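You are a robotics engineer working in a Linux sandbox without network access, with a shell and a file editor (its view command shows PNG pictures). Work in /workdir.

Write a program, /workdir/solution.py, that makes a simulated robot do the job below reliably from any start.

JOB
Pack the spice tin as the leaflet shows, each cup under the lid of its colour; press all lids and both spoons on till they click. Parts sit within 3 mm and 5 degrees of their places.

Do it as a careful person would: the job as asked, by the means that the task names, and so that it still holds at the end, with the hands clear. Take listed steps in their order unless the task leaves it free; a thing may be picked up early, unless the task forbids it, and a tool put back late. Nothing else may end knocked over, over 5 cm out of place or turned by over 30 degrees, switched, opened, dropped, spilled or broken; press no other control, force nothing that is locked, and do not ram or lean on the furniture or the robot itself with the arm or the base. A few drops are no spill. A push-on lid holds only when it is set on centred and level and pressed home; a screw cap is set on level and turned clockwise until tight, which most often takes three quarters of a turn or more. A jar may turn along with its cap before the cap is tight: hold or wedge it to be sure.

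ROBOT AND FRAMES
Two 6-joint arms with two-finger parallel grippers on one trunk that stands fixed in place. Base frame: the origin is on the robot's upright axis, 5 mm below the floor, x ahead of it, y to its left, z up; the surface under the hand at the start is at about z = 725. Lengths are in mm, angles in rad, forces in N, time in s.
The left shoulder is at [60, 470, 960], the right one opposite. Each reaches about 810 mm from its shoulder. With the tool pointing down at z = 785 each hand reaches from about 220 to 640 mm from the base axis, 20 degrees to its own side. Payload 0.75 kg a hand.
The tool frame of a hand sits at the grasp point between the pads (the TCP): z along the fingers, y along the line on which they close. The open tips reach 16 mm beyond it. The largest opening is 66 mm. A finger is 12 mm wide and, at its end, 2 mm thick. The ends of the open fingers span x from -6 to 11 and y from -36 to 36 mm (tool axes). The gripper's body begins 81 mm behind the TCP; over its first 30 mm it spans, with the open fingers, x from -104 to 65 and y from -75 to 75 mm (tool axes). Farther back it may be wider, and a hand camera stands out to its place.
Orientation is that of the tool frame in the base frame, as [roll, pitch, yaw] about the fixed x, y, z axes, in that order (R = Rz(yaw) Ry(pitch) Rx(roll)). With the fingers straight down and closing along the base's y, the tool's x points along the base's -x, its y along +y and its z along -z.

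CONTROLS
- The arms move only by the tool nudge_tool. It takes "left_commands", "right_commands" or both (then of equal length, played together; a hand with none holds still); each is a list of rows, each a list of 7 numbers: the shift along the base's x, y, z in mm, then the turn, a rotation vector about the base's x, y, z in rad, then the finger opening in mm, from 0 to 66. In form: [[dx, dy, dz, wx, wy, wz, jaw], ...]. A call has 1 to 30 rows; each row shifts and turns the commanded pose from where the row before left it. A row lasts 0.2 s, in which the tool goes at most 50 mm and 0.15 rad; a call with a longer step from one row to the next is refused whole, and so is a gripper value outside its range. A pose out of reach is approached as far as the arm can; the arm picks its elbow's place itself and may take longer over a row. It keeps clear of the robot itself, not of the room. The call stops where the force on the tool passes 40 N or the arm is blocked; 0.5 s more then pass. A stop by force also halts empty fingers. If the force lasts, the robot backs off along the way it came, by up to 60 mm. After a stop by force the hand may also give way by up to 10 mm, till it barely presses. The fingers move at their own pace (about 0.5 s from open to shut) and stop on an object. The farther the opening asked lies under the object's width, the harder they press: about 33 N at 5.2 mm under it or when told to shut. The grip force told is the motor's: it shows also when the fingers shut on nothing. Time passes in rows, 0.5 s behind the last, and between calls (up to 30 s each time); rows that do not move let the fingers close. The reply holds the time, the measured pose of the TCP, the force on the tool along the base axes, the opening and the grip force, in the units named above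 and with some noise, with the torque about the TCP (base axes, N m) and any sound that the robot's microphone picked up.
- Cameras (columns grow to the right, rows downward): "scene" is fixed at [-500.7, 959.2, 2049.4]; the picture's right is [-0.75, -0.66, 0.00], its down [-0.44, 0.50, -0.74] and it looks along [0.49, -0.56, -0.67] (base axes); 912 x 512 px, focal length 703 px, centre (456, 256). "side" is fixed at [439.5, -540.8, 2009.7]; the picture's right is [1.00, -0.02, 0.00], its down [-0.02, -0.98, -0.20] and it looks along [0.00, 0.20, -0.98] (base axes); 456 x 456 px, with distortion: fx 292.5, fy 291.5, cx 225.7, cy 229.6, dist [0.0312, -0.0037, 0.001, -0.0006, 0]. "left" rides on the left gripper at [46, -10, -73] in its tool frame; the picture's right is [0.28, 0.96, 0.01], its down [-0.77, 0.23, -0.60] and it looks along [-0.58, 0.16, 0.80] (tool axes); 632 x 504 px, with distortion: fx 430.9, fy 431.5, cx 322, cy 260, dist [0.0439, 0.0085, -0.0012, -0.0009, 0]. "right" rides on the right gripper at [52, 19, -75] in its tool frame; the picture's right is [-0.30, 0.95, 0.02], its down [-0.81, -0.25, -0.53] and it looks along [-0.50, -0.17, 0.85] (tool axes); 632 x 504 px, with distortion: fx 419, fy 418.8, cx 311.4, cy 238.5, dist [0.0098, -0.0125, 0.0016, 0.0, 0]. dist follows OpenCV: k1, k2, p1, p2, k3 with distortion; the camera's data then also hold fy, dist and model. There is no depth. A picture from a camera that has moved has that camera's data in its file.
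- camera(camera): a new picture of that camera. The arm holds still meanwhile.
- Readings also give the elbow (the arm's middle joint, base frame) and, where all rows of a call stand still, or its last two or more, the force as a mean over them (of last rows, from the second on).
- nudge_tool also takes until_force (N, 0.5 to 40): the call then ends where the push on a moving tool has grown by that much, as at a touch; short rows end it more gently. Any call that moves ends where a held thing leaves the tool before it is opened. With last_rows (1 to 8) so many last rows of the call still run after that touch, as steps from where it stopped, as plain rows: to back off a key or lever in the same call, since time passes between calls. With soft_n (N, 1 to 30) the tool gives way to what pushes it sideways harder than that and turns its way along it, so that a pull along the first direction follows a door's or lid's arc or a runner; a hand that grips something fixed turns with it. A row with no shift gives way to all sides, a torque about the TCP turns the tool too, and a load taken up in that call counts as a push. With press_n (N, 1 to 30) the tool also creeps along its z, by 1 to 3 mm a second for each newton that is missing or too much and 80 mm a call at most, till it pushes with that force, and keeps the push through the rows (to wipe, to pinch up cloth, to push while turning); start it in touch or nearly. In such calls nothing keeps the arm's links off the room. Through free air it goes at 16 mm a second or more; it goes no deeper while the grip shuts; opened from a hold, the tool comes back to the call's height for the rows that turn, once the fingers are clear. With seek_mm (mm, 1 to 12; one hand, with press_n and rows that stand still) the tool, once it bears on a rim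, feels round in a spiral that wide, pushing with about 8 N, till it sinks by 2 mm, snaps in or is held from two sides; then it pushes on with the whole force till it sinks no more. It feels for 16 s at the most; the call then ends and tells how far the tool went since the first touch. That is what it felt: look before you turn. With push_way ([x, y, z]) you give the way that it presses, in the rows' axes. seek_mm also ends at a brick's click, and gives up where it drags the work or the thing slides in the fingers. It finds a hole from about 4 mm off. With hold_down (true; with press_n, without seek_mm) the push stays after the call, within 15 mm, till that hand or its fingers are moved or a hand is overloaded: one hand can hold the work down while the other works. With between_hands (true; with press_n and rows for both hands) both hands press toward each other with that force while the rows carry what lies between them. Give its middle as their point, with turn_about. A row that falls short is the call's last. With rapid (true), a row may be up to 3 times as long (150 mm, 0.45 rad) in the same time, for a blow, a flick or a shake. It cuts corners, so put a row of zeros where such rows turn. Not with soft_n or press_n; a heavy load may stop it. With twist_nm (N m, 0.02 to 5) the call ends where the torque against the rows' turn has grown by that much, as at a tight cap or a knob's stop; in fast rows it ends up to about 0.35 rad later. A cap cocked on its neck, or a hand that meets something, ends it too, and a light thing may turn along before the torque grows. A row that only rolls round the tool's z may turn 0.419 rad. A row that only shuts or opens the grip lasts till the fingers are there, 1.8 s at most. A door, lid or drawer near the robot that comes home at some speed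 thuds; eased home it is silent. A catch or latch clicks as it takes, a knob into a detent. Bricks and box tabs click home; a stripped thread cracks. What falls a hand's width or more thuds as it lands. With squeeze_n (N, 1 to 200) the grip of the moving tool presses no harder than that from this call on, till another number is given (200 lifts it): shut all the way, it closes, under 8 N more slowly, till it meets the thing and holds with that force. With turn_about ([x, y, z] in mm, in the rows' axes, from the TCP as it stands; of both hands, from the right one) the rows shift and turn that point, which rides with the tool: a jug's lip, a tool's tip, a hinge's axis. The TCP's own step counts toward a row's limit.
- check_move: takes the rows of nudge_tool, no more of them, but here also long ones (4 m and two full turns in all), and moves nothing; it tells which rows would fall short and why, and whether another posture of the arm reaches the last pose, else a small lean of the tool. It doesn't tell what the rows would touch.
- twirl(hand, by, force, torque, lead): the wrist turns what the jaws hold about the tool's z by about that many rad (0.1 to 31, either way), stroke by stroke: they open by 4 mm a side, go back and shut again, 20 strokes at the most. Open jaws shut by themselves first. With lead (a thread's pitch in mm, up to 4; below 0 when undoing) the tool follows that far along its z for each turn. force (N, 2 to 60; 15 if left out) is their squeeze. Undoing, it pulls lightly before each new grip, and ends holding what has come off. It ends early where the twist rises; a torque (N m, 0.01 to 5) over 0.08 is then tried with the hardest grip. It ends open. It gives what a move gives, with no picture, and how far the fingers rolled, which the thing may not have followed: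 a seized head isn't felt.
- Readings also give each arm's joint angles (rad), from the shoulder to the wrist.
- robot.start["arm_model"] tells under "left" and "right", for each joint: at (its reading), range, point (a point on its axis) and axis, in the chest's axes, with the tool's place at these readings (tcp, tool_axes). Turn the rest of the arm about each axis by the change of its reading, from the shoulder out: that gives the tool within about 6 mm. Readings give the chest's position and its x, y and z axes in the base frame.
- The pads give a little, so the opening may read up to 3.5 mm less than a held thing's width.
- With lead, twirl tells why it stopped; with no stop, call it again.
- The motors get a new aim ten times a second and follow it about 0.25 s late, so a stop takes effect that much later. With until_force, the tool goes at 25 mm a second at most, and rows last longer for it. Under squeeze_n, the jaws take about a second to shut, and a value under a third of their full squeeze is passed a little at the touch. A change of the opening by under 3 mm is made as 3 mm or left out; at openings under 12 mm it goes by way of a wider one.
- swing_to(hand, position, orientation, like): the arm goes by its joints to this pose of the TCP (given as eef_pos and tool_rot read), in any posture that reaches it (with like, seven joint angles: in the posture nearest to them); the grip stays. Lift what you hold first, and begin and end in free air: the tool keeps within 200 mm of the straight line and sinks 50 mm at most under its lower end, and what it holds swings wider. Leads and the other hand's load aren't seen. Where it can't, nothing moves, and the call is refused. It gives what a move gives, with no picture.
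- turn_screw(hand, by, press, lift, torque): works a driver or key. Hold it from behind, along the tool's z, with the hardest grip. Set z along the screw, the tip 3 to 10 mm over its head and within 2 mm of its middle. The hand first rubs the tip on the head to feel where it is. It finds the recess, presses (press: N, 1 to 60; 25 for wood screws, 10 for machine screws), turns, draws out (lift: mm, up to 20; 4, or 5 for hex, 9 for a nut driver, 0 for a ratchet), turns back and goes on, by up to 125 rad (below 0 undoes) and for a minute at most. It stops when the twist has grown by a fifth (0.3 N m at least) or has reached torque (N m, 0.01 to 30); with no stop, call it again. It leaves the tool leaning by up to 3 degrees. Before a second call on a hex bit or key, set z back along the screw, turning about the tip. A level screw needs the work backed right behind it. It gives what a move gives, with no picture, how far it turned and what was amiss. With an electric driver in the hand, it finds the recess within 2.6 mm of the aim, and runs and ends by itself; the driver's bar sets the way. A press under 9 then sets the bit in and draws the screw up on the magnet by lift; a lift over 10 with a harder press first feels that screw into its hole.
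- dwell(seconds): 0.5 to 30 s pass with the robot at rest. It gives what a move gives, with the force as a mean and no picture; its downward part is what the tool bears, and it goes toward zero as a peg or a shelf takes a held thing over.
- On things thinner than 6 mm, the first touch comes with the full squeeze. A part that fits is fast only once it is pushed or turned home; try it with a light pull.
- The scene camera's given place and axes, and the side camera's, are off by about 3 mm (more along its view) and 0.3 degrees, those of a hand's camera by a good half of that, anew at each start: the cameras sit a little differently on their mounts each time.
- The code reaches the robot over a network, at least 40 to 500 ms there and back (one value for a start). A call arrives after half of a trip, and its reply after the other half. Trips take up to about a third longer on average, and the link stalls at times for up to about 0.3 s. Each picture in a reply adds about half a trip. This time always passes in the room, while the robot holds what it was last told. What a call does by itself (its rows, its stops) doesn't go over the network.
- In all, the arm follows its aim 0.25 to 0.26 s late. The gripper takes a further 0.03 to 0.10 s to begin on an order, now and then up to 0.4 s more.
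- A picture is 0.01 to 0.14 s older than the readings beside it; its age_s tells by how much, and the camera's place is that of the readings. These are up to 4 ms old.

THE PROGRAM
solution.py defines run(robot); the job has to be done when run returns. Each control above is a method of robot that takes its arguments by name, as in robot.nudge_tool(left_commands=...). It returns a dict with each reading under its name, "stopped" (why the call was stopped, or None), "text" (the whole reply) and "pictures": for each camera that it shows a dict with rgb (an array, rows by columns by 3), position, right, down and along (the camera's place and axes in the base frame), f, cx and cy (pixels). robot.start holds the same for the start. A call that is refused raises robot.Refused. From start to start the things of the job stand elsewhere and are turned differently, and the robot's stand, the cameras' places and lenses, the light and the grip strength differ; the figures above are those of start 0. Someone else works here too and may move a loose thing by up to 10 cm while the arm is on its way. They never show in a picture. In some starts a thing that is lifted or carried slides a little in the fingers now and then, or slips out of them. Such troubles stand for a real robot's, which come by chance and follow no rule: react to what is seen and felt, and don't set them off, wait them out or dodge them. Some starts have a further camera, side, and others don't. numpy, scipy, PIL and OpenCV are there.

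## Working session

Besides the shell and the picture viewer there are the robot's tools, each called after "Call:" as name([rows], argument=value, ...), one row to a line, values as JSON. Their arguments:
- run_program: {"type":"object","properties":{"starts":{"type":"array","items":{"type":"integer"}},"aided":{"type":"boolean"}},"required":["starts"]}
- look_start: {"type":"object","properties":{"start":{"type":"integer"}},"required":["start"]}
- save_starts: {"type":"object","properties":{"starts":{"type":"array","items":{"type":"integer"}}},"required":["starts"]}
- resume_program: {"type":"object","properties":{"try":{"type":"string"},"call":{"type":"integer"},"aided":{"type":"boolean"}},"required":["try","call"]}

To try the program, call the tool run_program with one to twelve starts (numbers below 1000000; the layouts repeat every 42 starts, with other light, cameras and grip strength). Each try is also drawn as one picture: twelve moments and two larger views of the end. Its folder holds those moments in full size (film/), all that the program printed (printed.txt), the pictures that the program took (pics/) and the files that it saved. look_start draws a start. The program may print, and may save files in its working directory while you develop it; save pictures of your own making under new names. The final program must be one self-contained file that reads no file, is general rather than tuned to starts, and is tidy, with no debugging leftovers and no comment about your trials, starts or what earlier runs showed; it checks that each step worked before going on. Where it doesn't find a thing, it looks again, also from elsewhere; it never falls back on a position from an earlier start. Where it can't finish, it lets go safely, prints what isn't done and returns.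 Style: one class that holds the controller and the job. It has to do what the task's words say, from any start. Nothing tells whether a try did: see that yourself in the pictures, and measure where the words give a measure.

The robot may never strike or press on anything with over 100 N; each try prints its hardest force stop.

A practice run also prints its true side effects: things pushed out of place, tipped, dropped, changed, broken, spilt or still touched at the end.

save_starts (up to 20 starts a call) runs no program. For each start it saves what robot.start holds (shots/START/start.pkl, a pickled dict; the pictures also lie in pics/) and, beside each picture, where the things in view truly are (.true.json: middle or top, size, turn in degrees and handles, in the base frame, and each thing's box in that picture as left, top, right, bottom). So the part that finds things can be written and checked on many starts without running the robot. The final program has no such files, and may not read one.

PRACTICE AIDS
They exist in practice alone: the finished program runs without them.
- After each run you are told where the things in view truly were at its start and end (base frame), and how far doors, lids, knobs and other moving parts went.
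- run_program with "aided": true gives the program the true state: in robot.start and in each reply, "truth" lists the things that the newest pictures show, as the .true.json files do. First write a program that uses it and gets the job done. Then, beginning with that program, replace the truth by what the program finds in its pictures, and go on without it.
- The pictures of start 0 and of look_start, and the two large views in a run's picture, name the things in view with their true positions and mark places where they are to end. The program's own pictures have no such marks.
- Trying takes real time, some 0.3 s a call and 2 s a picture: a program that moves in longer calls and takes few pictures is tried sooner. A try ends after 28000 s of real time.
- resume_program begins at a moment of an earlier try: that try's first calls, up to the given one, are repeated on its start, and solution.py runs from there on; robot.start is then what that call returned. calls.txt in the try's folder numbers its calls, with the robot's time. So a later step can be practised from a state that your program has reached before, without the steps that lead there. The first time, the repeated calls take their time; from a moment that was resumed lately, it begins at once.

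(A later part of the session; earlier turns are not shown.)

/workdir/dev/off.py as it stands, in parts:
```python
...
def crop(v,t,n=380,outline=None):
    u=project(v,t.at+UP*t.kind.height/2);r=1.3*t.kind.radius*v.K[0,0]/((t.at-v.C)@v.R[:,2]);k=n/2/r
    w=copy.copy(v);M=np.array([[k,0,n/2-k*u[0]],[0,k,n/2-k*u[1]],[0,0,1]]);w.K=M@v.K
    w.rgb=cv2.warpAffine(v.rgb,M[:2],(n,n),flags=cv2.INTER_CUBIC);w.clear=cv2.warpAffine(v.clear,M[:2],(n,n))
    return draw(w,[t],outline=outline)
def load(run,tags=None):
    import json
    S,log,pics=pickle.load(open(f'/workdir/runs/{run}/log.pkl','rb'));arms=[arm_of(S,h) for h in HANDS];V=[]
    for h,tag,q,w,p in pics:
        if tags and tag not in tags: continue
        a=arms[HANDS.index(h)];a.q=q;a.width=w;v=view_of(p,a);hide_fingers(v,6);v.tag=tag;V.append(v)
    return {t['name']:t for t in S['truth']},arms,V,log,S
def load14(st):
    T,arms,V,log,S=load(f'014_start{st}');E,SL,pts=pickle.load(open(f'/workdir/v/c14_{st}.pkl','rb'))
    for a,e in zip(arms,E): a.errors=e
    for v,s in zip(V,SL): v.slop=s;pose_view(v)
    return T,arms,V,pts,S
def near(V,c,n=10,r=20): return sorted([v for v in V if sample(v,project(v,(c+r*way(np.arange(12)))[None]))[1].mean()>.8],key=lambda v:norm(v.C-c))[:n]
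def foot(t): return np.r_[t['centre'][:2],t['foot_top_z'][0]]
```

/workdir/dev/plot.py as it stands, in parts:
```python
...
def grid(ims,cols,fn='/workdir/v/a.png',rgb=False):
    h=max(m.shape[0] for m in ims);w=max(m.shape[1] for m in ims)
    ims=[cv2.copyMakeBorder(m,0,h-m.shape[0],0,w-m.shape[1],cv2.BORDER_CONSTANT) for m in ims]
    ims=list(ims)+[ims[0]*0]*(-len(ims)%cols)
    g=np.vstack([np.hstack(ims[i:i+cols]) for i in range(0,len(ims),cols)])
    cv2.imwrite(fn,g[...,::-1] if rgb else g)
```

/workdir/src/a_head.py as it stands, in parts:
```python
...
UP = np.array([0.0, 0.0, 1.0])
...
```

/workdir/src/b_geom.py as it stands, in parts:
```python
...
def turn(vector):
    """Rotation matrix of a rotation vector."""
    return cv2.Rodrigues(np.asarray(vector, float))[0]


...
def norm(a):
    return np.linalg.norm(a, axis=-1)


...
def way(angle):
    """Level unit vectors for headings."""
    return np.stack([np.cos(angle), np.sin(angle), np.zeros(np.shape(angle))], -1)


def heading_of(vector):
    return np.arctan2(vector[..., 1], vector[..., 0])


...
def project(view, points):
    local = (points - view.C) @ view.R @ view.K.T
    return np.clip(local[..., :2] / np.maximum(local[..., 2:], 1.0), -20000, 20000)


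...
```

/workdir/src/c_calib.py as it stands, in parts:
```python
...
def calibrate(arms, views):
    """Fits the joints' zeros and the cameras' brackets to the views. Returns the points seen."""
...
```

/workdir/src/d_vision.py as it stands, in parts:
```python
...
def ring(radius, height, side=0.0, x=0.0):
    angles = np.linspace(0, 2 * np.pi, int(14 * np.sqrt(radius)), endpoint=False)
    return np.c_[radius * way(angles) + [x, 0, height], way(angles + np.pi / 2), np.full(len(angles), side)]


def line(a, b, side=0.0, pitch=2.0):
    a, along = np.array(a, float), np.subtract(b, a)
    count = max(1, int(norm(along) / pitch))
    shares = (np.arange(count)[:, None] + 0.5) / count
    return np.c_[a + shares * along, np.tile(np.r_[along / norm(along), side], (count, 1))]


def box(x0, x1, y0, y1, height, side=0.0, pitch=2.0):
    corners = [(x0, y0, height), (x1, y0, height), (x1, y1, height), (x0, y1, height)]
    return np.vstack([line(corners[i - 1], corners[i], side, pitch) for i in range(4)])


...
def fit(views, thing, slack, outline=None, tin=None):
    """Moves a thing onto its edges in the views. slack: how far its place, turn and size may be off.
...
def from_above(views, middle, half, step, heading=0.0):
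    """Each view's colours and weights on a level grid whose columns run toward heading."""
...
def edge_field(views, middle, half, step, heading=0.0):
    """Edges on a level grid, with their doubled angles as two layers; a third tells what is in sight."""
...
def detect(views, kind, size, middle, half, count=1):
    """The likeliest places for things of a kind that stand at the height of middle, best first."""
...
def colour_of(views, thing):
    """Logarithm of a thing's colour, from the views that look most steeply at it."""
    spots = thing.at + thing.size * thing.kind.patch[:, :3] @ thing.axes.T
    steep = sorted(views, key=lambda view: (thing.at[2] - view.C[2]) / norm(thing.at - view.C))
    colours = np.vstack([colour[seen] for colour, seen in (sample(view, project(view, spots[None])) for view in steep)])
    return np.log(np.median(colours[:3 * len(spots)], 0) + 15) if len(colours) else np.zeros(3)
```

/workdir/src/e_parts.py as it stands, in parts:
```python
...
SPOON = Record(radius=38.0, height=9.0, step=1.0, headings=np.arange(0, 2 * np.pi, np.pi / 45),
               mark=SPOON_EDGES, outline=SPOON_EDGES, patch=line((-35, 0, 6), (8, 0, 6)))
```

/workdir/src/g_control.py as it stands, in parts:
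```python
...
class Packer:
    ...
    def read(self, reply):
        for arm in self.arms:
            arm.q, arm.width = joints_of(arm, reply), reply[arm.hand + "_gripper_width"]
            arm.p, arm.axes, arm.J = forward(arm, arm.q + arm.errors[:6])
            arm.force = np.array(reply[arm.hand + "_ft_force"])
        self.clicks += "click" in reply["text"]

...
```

View /workdir/v/a.png

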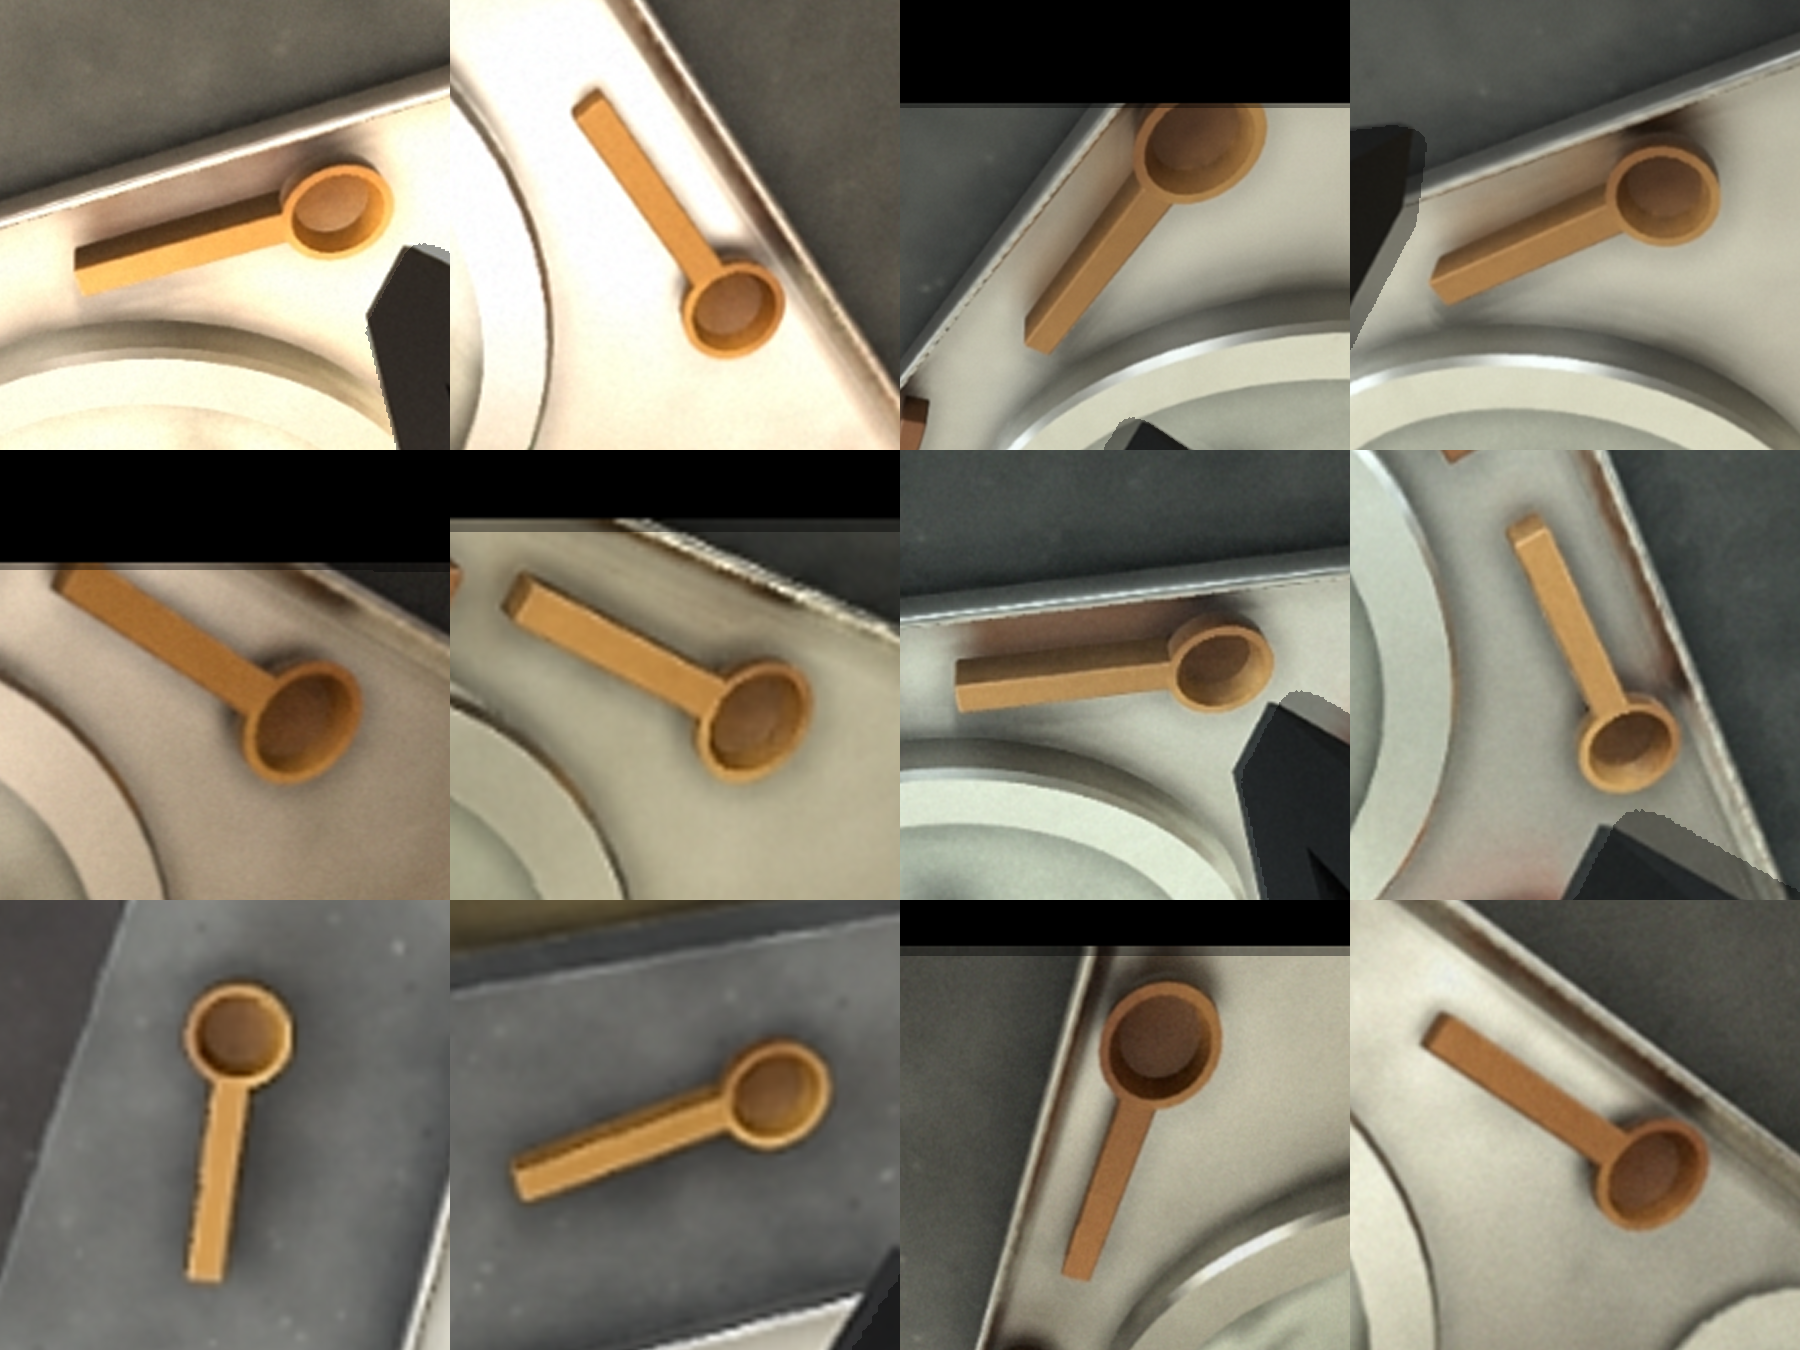

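```bash
cd /workdir && cat > dev/t4.py <<'E'
exec(open('/workdir/dev/off.py').read())
from scipy.optimize import minimize
ims=[]
def parts(x):
    L,w,hb,ht,Ro,Ri,bb,fl=x
    # origin: bowl rim centre
    return [line((-L,-w,ht),(-13,-w,ht),pitch=(L-13)/20.01),line((-13,w,ht),(-L,w,ht),pitch=(L-13)/20.01),line((-L,w,ht),(-L,-w,ht),pitch=w/3.01),ring(12,0)*[Ro/12,Ro/12,1,1,1,1,1],ring(12,0)*[Ri/12,Ri/12,1,1,1,1,1]],[line((-L,-w,hb),(-13,-w,hb),pitch=(L-13)/20.01),line((-13,w,hb),(-L,w,hb),pitch=(L-13)/20.01),line((-L,w,hb),(-L,-w,hb),pitch=w/3.01),ring(12,bb)*[Ro/12,Ro/12,1,1,1,1,1]],ring(12,fl)*[Ri/12,Ri/12,1,-1,-1,1,1]
def pts(v,x,s):
    R=turn(UP*x[3]/30)@turn([0,-x[4]/30,0]);a,b,c=parts(x[5:]);a=np.vstack(a);b=np.vstack(b+[c]);o=np.vstack([a,b]);P=x[:3]+s*o[:,:3]@R.T;Tn=o[:,3:6]@R.T
    f=(np.cross(Tn,R[:,2])*(v.C-P)).sum(1)/norm(v.C-P);w=np.r_[np.ones(len(a)),f[len(a):]>.2]
    return P,Tn,w
for st in (2,9,24,27,30):
    T,arms,V,_,S=load14(st);s=T['round spice tin']['size'][0]/173;g=foot(T['glass tin lid'])
    for t in detect(near(V,g+[-110,0,0]),SPOON,s,g+[-110,0,2],110,2):
        if t.score<.3: continue
        W=near(V,t.at,7);x=np.r_[t.at+t.axes@[22*s,0,10],30*heading_of(t.axes[:,0]),1,60,4,-7,0,12,9.5,-11,-9]
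        ws=[pts(v,x,s)[2] for v in W]
        for sg in (2,1.2,.7):
            B=[cv2.GaussianBlur(v.rgb,(0,0),sg) for v in W]
            def cost(x):
                c=0
                for v,b,w in zip(W,B,ws):
                    P,Tn,_=pts(v,x,s);u=project(v,P);n=(project(v,P+.1*Tn)-u)@[[0,1],[-1,0]];n/=norm(n)[:,None]
                    k=cv2.remap(b,np.array([u+.6*n,u-.6*n],np.float32),None,cv2.INTER_CUBIC,borderMode=cv2.BORDER_REPLICATE);c-=(np.sqrt(norm(k[0]-k[1])+1)*w).sum()
                return c
            x=minimize(cost,x,method='BFGS',jac=lambda x:np.array([cost(x+d)-cost(x-d) for d in np.eye(len(x))*.1])/.2,options=dict(maxiter=40)).x
        print(st,round(s,2),round(t.score,2),'top',round(x[2]-g[2],1),'pitch',round(x[4]/30,3),x[5:])
        for v in W[:2]:
            P,Tn,w=pts(v,x,s);o=np.c_[P-t.at,Tn,0*w][w>0];ims.append(crop(v,Record(kind=SPOON,at=t.at,axes=np.eye(3),size=1),400,o))
grid(ims[:15],5,rgb=True)
E
python dev/t4.py
```

```text
2 0.93 0.53 top 9.0 pitch 0.016 [59.68  4.03 -8.12  1.67 10.89 10.82 -6.88  0.14]
2 0.93 0.52 top 7.8 pitch 0.014 [ 58.65   3.96  -7.12   2.33  11.37  11.22 -16.17  -0.04]
9 0.97 0.45 top 12.4 pitch 0.003 [ 59.23   3.84 -10.19  -0.12  11.89   9.72 -13.38   0.07]
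9 0.97 0.36 top 12.0 pitch -0.073 [ 58.27   4.22  -3.36  -2.7   10.65  10.51 -11.55   0.15]
24 0.93 0.56 top 9.4 pitch -0.003 [ 59.91   3.88 -10.39  -0.7    9.71   9.72  -0.07  -0.02]
24 0.93 0.53 top 9.1 pitch -0.009 [59.66  3.82 -0.35 -0.5   9.67  9.68 -9.25 -7.97]
27 0.95 0.59 top 6.5 pitch 0.019 [ 63.37   4.03  -0.75  -0.78  10.91  10.89 -12.24   0.26]
27 0.95 0.48 top 3.9 pitch -0.012 [60.03  3.87 -1.34 -1.3  12.11 12.15 -9.15  0.03]
30 0.97 0.51 top 10.5 pitch 0.051 [ 60.67   4.12  -7.95   0.42  10.41  10.45 -12.07  -0.26]
30 0.97 0.45 top 10.1 pitch -0.012 [ 58.95   3.95 -10.26   0.33  10.45  10.41  -7.11   0.15]
```

View /workdir/v/a.png

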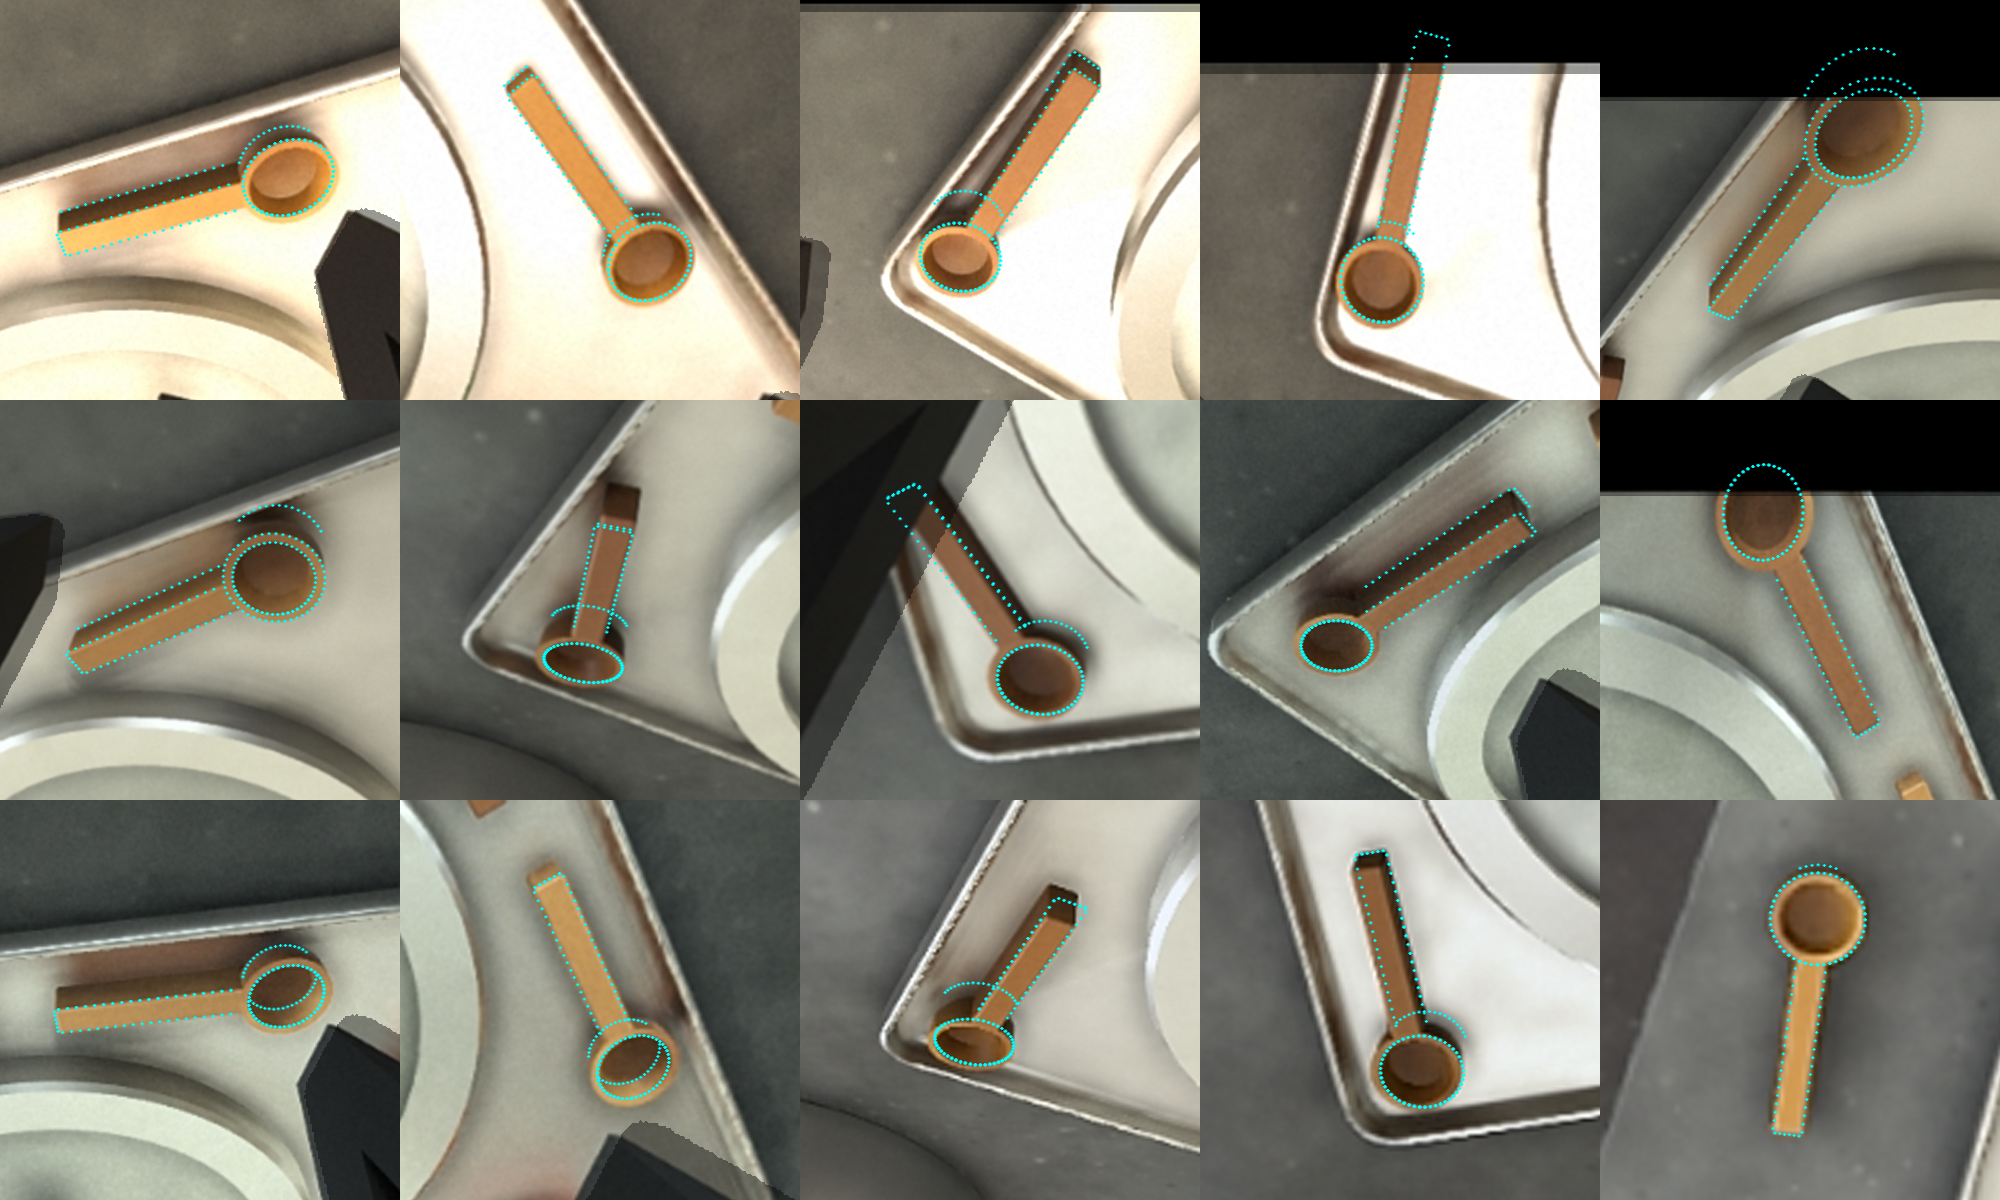

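```bash
cd /workdir && cat > dev/t3.py <<'E'
exec(open('/workdir/dev/off.py').read())
ims=[]
for st in (2,11,24,30):
    T,arms,V,pts,S=load14(st);s=T['round spice tin']['size'][0]/173;c=foot(T['round spice tin'])
    hd=heading_of(np.mean([t['centre'] for n,t in T.items() if n.endswith('cup')],0)-np.mean([t['centre'] for n,t in T.items() if n.endswith('cup lid')],0))
    A=0;B=0;m=c+UP*14-70*way(hd)
    for col,w in from_above(V,m,500,1,hd): A=A+col*w[...,None]**2;B=B+w[...,None]**2
    f=edge_field(V,m,500,2,hd)
    ims+=[(A/(B+1e-9))[300:700].clip(0,255).astype(np.uint8),cv2.cvtColor(cv2.resize((norm(f[...,:2])*400).clip(0,255).astype(np.uint8),(1001,1001))[300:700],cv2.COLOR_GRAY2RGB)];print(st,s)
grid(ims,2,rgb=True)
E
python dev/t3.py
```

```text
2 0.930635838150289
11 1.0404624277456647
24 0.930635838150289
30 0.9653179190751445
```

View /workdir/v/a.png

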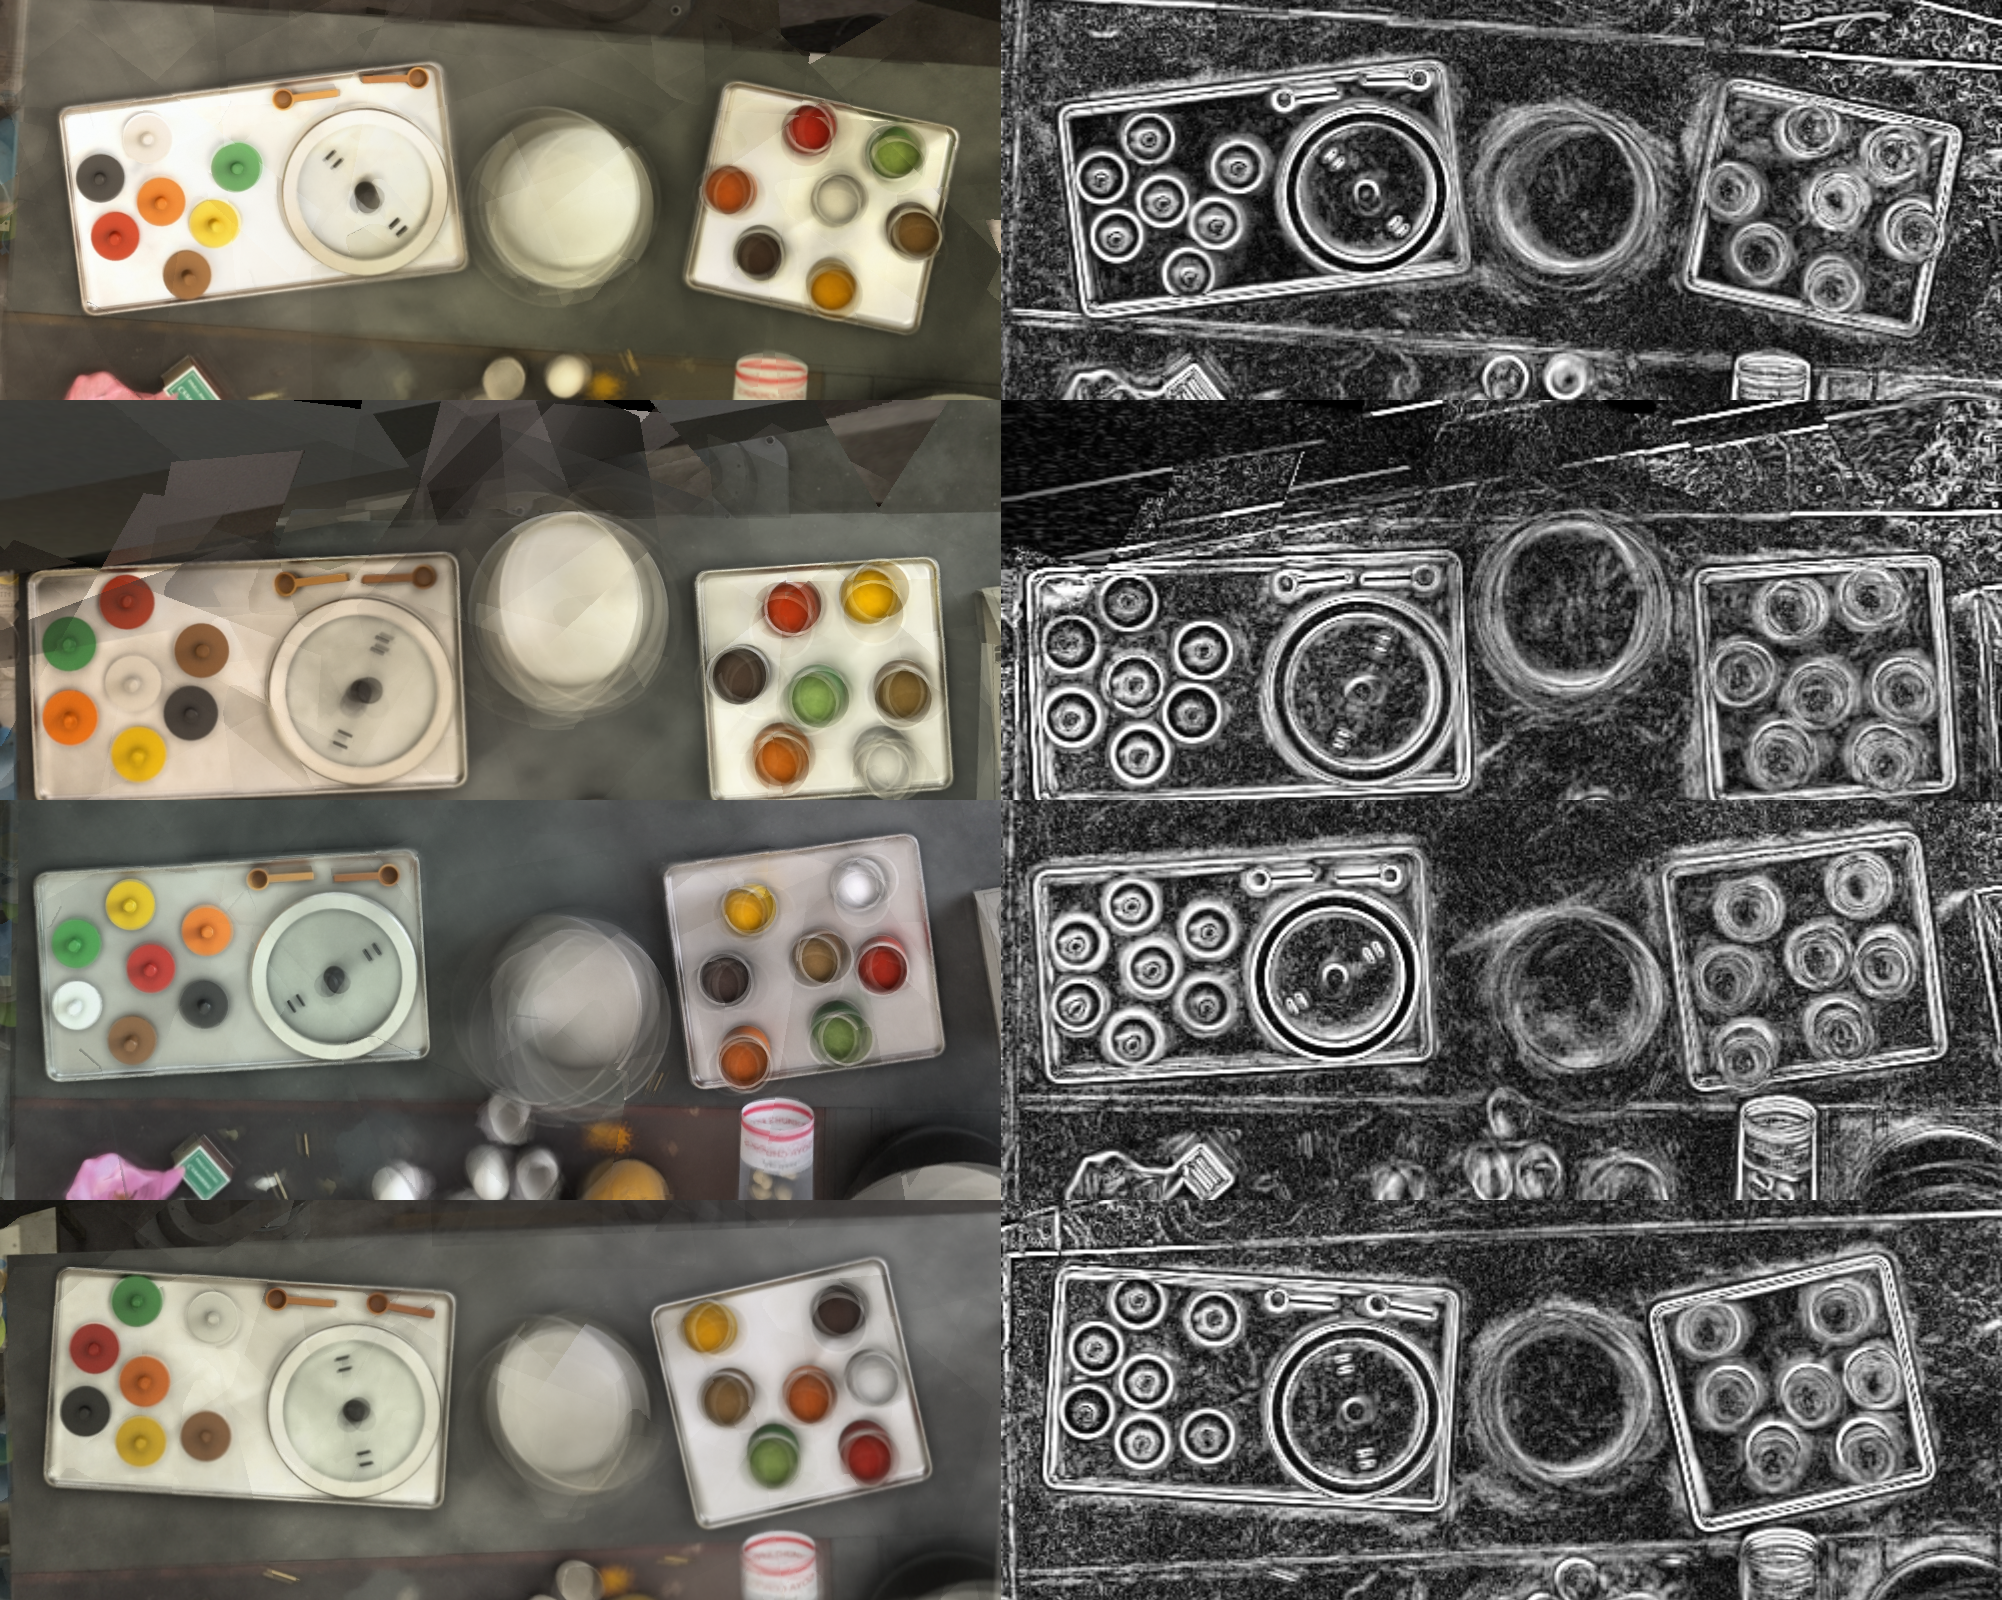

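```bash
cd /workdir && cat > src/e_parts.py <<'E'


# ---------------------------------------------------------------- the parts at their usual size

def kind_of(radius, height, mark, outline=None, step=1.0, headings=(0.0,), **more):
    """mark: the level edges that are searched for; outline: all edges that are fitted."""
    return Record(radius=radius, height=height, mark=mark, outline=mark if outline is None else outline,
                  step=step, headings=headings, **more)


# patch: where the colour is read; solids: upright cylinders as x, radius and top;
# grip: x, height and width of the place that the fingertips hold.
BORE = 83.2
RING = 55.6  # from the tin's middle to that of an outer cup
CLIP = 49.6  # from the glass lid's middle to that of a clip
CLIPS = np.vstack([box(-6.7, 6.7, y - 1.4, y + 1.4, 18.4, 4.0)
                   for y in (-CLIP - 5.85, -CLIP + 5.85, CLIP - 5.85, CLIP + 5.85)])
TIN = kind_of(86.5, 58.0, ring(85.8, 58.0), np.vstack([ring(85.8, 58.0), ring(BORE, 58.0)]), 2.0,
              patch=ring(30.0, 3.0), solids=[])
CUP = kind_of(26.8, 36.0, ring(24.1, 36.0), np.vstack([ring(24.1, 36.0), ring(26.8, 36.0)]),
              patch=ring(9.0, 27.0), solids=[(0, 26.8, 36.0)], grip=(0.0, 29.0, 53.6))
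LID = kind_of(26.5, 19.0, ring(26.5, 7.0), np.vstack([ring(26.45, 7.3, 1.0), ring(6.3, 18.4)]),
              patch=ring(20.0, 7.3), solids=[(0, 26.5, 7.3), (0, 6.5, 19.0)], grip=(0.0, 11.5, 13.0))
GLASS = kind_of(91.0, 35.0, np.vstack([ring(73.0, 14.0), ring(88.2, 14.0)]),
                np.vstack([ring(73.0, 14.0), ring(88.2, 14.0), ring(11.8, 33.7, 19.5), CLIPS]), 2.0,
                patch=ring(80.0, 14.0), solids=[(0, 91.0, 14.0), (0, 12.0, 35.0)], grip=(0.0, 22.0, 24.0))
GLASS_CLIPS = kind_of(60.0, 18.4, CLIPS, headings=np.arange(0, np.pi, 0.025))
SPOON = kind_of(38.0, 10.5, np.vstack([box(-38, 10, -4, 4, 10.2, 10.0), ring(12.0, 10.5, x=22.0), ring(9.7, 10.5, x=22.0)]),
                headings=np.arange(0, 2 * np.pi, 0.06), patch=line((-35, 0, 10), (8, 0, 10)),
                solids=[(22, 12.0, 10.5)] + [(x, 4.5, 10.0) for x in range(-34, 10, 6)], grip=(0.0, 6.0, 8.0))
CUP_TRAY = kind_of(170.0, 14.0, np.vstack([box(-d, d, -d - 10, d + 10, 14.0, pitch=4.0) for d in (108, 112)]),
                   step=4.0, headings=np.arange(-0.7, 0.7, 0.025), half=np.array([116.0, 126.0]))
LID_TRAY = kind_of(240.0, 14.0, np.vstack([box(-d, d, -d - 94, d + 94, 14.0, pitch=4.0) for d in (108, 112)]),
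                   step=4.0, headings=np.arange(-0.7, 0.7, 0.02), half=np.array([115.0, 209.0]))
E
cat > dev/t3.py <<'E'
exec(open('/workdir/dev/off.py').read())
import json
names=dict(zip('white yellow black red green orange brown'.split(),'salt turmeric mustard chilli cardamom masala cumin'.split()))
ims=[];CC={'cup':[],'lid':[]}
for st in (2,9,11,24,27,30):
    T,arms,V,log,S=load(f'014_start{st}',['high']);s=T['round spice tin']['size'][0]/173;c=foot(T['round spice tin']);t0=time.time()
    calibrate(arms,V);t1=time.time()
    F=sorted([t for z in range(700,741,8) for size in np.arange(.9,1.11,.025) for t in detect(V,TIN,size,np.array([450,-70.,z]),320)],key=lambda t:-t.score);t=F[0]
    q=fit(near(V,t.at),t,[2,2,4,0,0,0,.02])
    print(st,round(t1-t0,1),round(time.time()-t1,1),t.at-c,round(t.size/s,3),round(t.score,2),'next',max([round(f.score,2) for f in F if norm(f.at-t.at)>50],default=0),np.array(q))
    T,arms,V,pts,S=load14(st);q=fit(near(V,t.at),t,[3,3,3,0,0,0,.01]);t0=time.time()
    th=detect(V,CUP_TRAY,1,t.at+[0,-250,0],200)+detect(V,LID_TRAY,s,t.at+[0,330,0],220)
    for kind,mid,half,n in ((CUP,th[0],260,9),(LID,th[1],330,9),(GLASS,th[1],250,2),(SPOON,th[1],330,5)):
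        f=detect(V,kind,s,mid.at+UP*4,half,n);Q=[fit(near(V,x.at) or V,x,[1,1,2,0,0,.02,.005])[0] for x in f];print('  ',np.array([x.score for x in f]),np.array(Q));th+=f
    print('  ',time.time()-t0)
    for k,kind,fm in (('cup',CUP,lambda c:names[c]+' cup'),('lid',LID,lambda c:c+' cup lid')):
        X=[min([x for x in th if x.kind is kind],key=lambda x:norm(x.at-foot(T[fm(c)]))) for c in names];CC[k].append([colour_of(near(V,x.at),x) for x in X])
    A=0;B=0;m=c+UP*14+[0,60,0];hd=-np.pi/2
    for col,w in from_above(V,m,500,1.5,hd): A=A+col*w[...,None]**2;B=B+w[...,None]**2
    im=(A/(B+1e-9)).clip(0,255).astype(np.uint8)
    for x in th:
        for p in (x.at+x.size*x.kind.mark[:,:3]@x.axes.T-m)@turn(UP*hd)/1.5+333: cv2.circle(im,(int(p[0]+.5),int(p[1]+.5)),0,(0,0,255))
    ims.append(im[170:500])
grid(ims,3,rgb=True)
for k,C in CC.items():
    C=np.array(C);print(k,(np.exp(C.mean(0))-15).round().astype(int).tolist());C-=C.mean(1,keepdims=True);print(norm(C-C.mean(0)).max(0));print(norm(C.mean(0)[:,None]-C.mean(0)))
E
python dev/t3.py
```

```text
2 5.4 7.1 [-2.57  1.22 -3.77] 1.006 0.74 next 0.22 [0.58 3.02]
   [0.79 0.78 0.78 0.78 0.77 0.76 0.73 0.22 0.22] [0.77 0.8  0.73 0.77 0.68 0.74 0.66 0.34 0.19]
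   [0.73 0.71 0.69 0.68 0.68 0.62 0.6  0.27 0.26] [0.89 0.91 0.85 0.9  0.87 0.88 0.81 0.22 0.26]
   [0.61 0.18] [0.73 0.22]
   [0.56 0.55 0.39 0.38 0.33] [0.79 0.78 0.52 0.56 0.45]
   14.107687711715698
9 5.2 6.9 [-0.76 -0.76  0.71] 1.019 0.63 next 0.47 [0.54 7.26]
   [0.78 0.77 0.76 0.76 0.76 0.74 0.73 0.25 0.24] [0.82 0.79 0.76 0.83 0.81 0.72 0.79 0.25 0.37]
   [0.78 0.77 0.77 0.76 0.76 0.72 0.7  0.34 0.34] [0.87 0.81 0.9  0.95 0.9  0.87 0.86 0.27 0.27]
   [0.7  0.17] [0.89 0.18]
   [0.6  0.57 0.43 0.41 0.37] [0.79 0.7  0.56 0.53 0.48]
   11.086207389831543
11 5.0 6.7 [4.04 1.58 0.33] 1.0 0.78 next 0.42 [0.69 3.42]
   [0.8  0.8  0.78 0.77 0.76 0.76 0.69 0.23 0.22] [0.73 0.8  0.75 0.75 0.83 0.74 0.83 0.33 0.33]
   [0.75 0.74 0.74 0.72 0.61 0.6  0.59 0.25 0.23] [0.92 0.79 0.95 0.85 0.88 0.79 0.9  0.26 0.27]
   [0.7  0.17] [0.78 0.23]
   [0.55 0.48 0.34 0.32 0.3 ] [0.83 0.74 0.49 0.49 0.32]
   11.296859502792358
24 3.4 7.3 [-2.7  -4.78 -2.67] 1.013 0.68 next 0.39 [0.75 6.55]
   [0.79 0.78 0.77 0.76 0.74 0.72 0.65 0.3  0.19] [0.83 0.94 0.85 0.89 0.88 0.86 0.85 0.37 0.42]
   [0.75 0.74 0.74 0.74 0.69 0.65 0.65 0.27 0.25] [0.94 0.88 0.84 0.88 0.83 0.88 0.87 0.53 0.25]
   [0.72 0.17] [0.79 0.25]
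   [0.54 0.53 0.37 0.37 0.33] [0.7  0.75 0.53 0.51 0.5 ]
   14.39432144165039
27 3.7 7.5 [ 5.37  4.5  -4.89] 1.006 0.7 next 0.36 [0.77 6.85]
   [0.78 0.77 0.76 0.76 0.75 0.72 0.69 0.31 0.23] [0.76 0.83 0.91 0.81 0.82 0.91 0.87 0.31 0.46]
   [0.78 0.76 0.75 0.74 0.72 0.71 0.64 0.25 0.23] [0.94 0.94 0.9  0.95 0.91 0.87 0.88 0.54 0.48]
   [0.62 0.17] [0.75 0.23]
   [0.55 0.53 0.4  0.35 0.32] [0.83 0.91 0.57 0.64 0.57]
   14.531820297241211
30 5.3 7.0 [-5.68  5.53  2.45] 1.016 0.66 next 0 [0.53 7.19]
   [0.73 0.72 0.71 0.7  0.69 0.69 0.68 0.2  0.19] [0.65 0.69 0.64 0.67 0.66 0.75 0.78 0.26 0.39]
   [0.76 0.75 0.75 0.75 0.72 0.72 0.7  0.29 0.27] [0.87 0.83 0.88 0.8  0.83 0.83 0.77 0.29 0.3 ]
   [0.62 0.16] [0.66 0.24]
   [0.56 0.52 0.42 0.38 0.36] [0.67 0.72 0.53 0.5  0.47]
   14.286731481552124
cup [[222, 217, 203], [209, 144, 14], [66, 51, 42], [158, 43, 27], [123, 141, 72], [174, 82, 30], [125, 93, 53]]
[0.15 0.32 0.16 0.14 0.2  0.11 0.12]
[[0.   2.06 2.13 2.18 1.14 1.81 1.49]
 [2.06 0.   1.51 1.1  1.2  0.69 1.04]
 [2.13 1.51 0.   0.84 1.1  0.96 0.76]
 [2.18 1.1  0.84 0.   1.25 0.53 0.81]
 [1.14 1.2  1.1  1.25 0.   0.86 0.45]
 [1.81 0.69 0.96 0.53 0.86 0.   0.51]
 [1.49 1.04 0.76 0.81 0.45 0.51 0.  ]]
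lid [[219, 216, 199], [216, 183, 51], [74, 72, 66], [174, 68, 48], [85, 143, 82], [215, 122, 49], [141, 104, 70]]
[0.17 0.24 0.22 0.15 0.2  0.21 0.14]
[[0.   1.19 1.68 1.61 1.23 1.31 1.21]
 [1.19 0.   1.27 0.9  0.95 0.37 0.69]
 [1.68 1.27 0.   0.79 0.63 1.08 0.64]
 [1.61 0.9  0.79 0.   1.   0.54 0.51]
 [1.23 0.95 0.63 1.   0.   0.94 0.54]
 [1.31 0.37 1.08 0.54 0.94 0.   0.5 ]
 [1.21 0.69 0.64 0.51 0.54 0.5  0.  ]]
```

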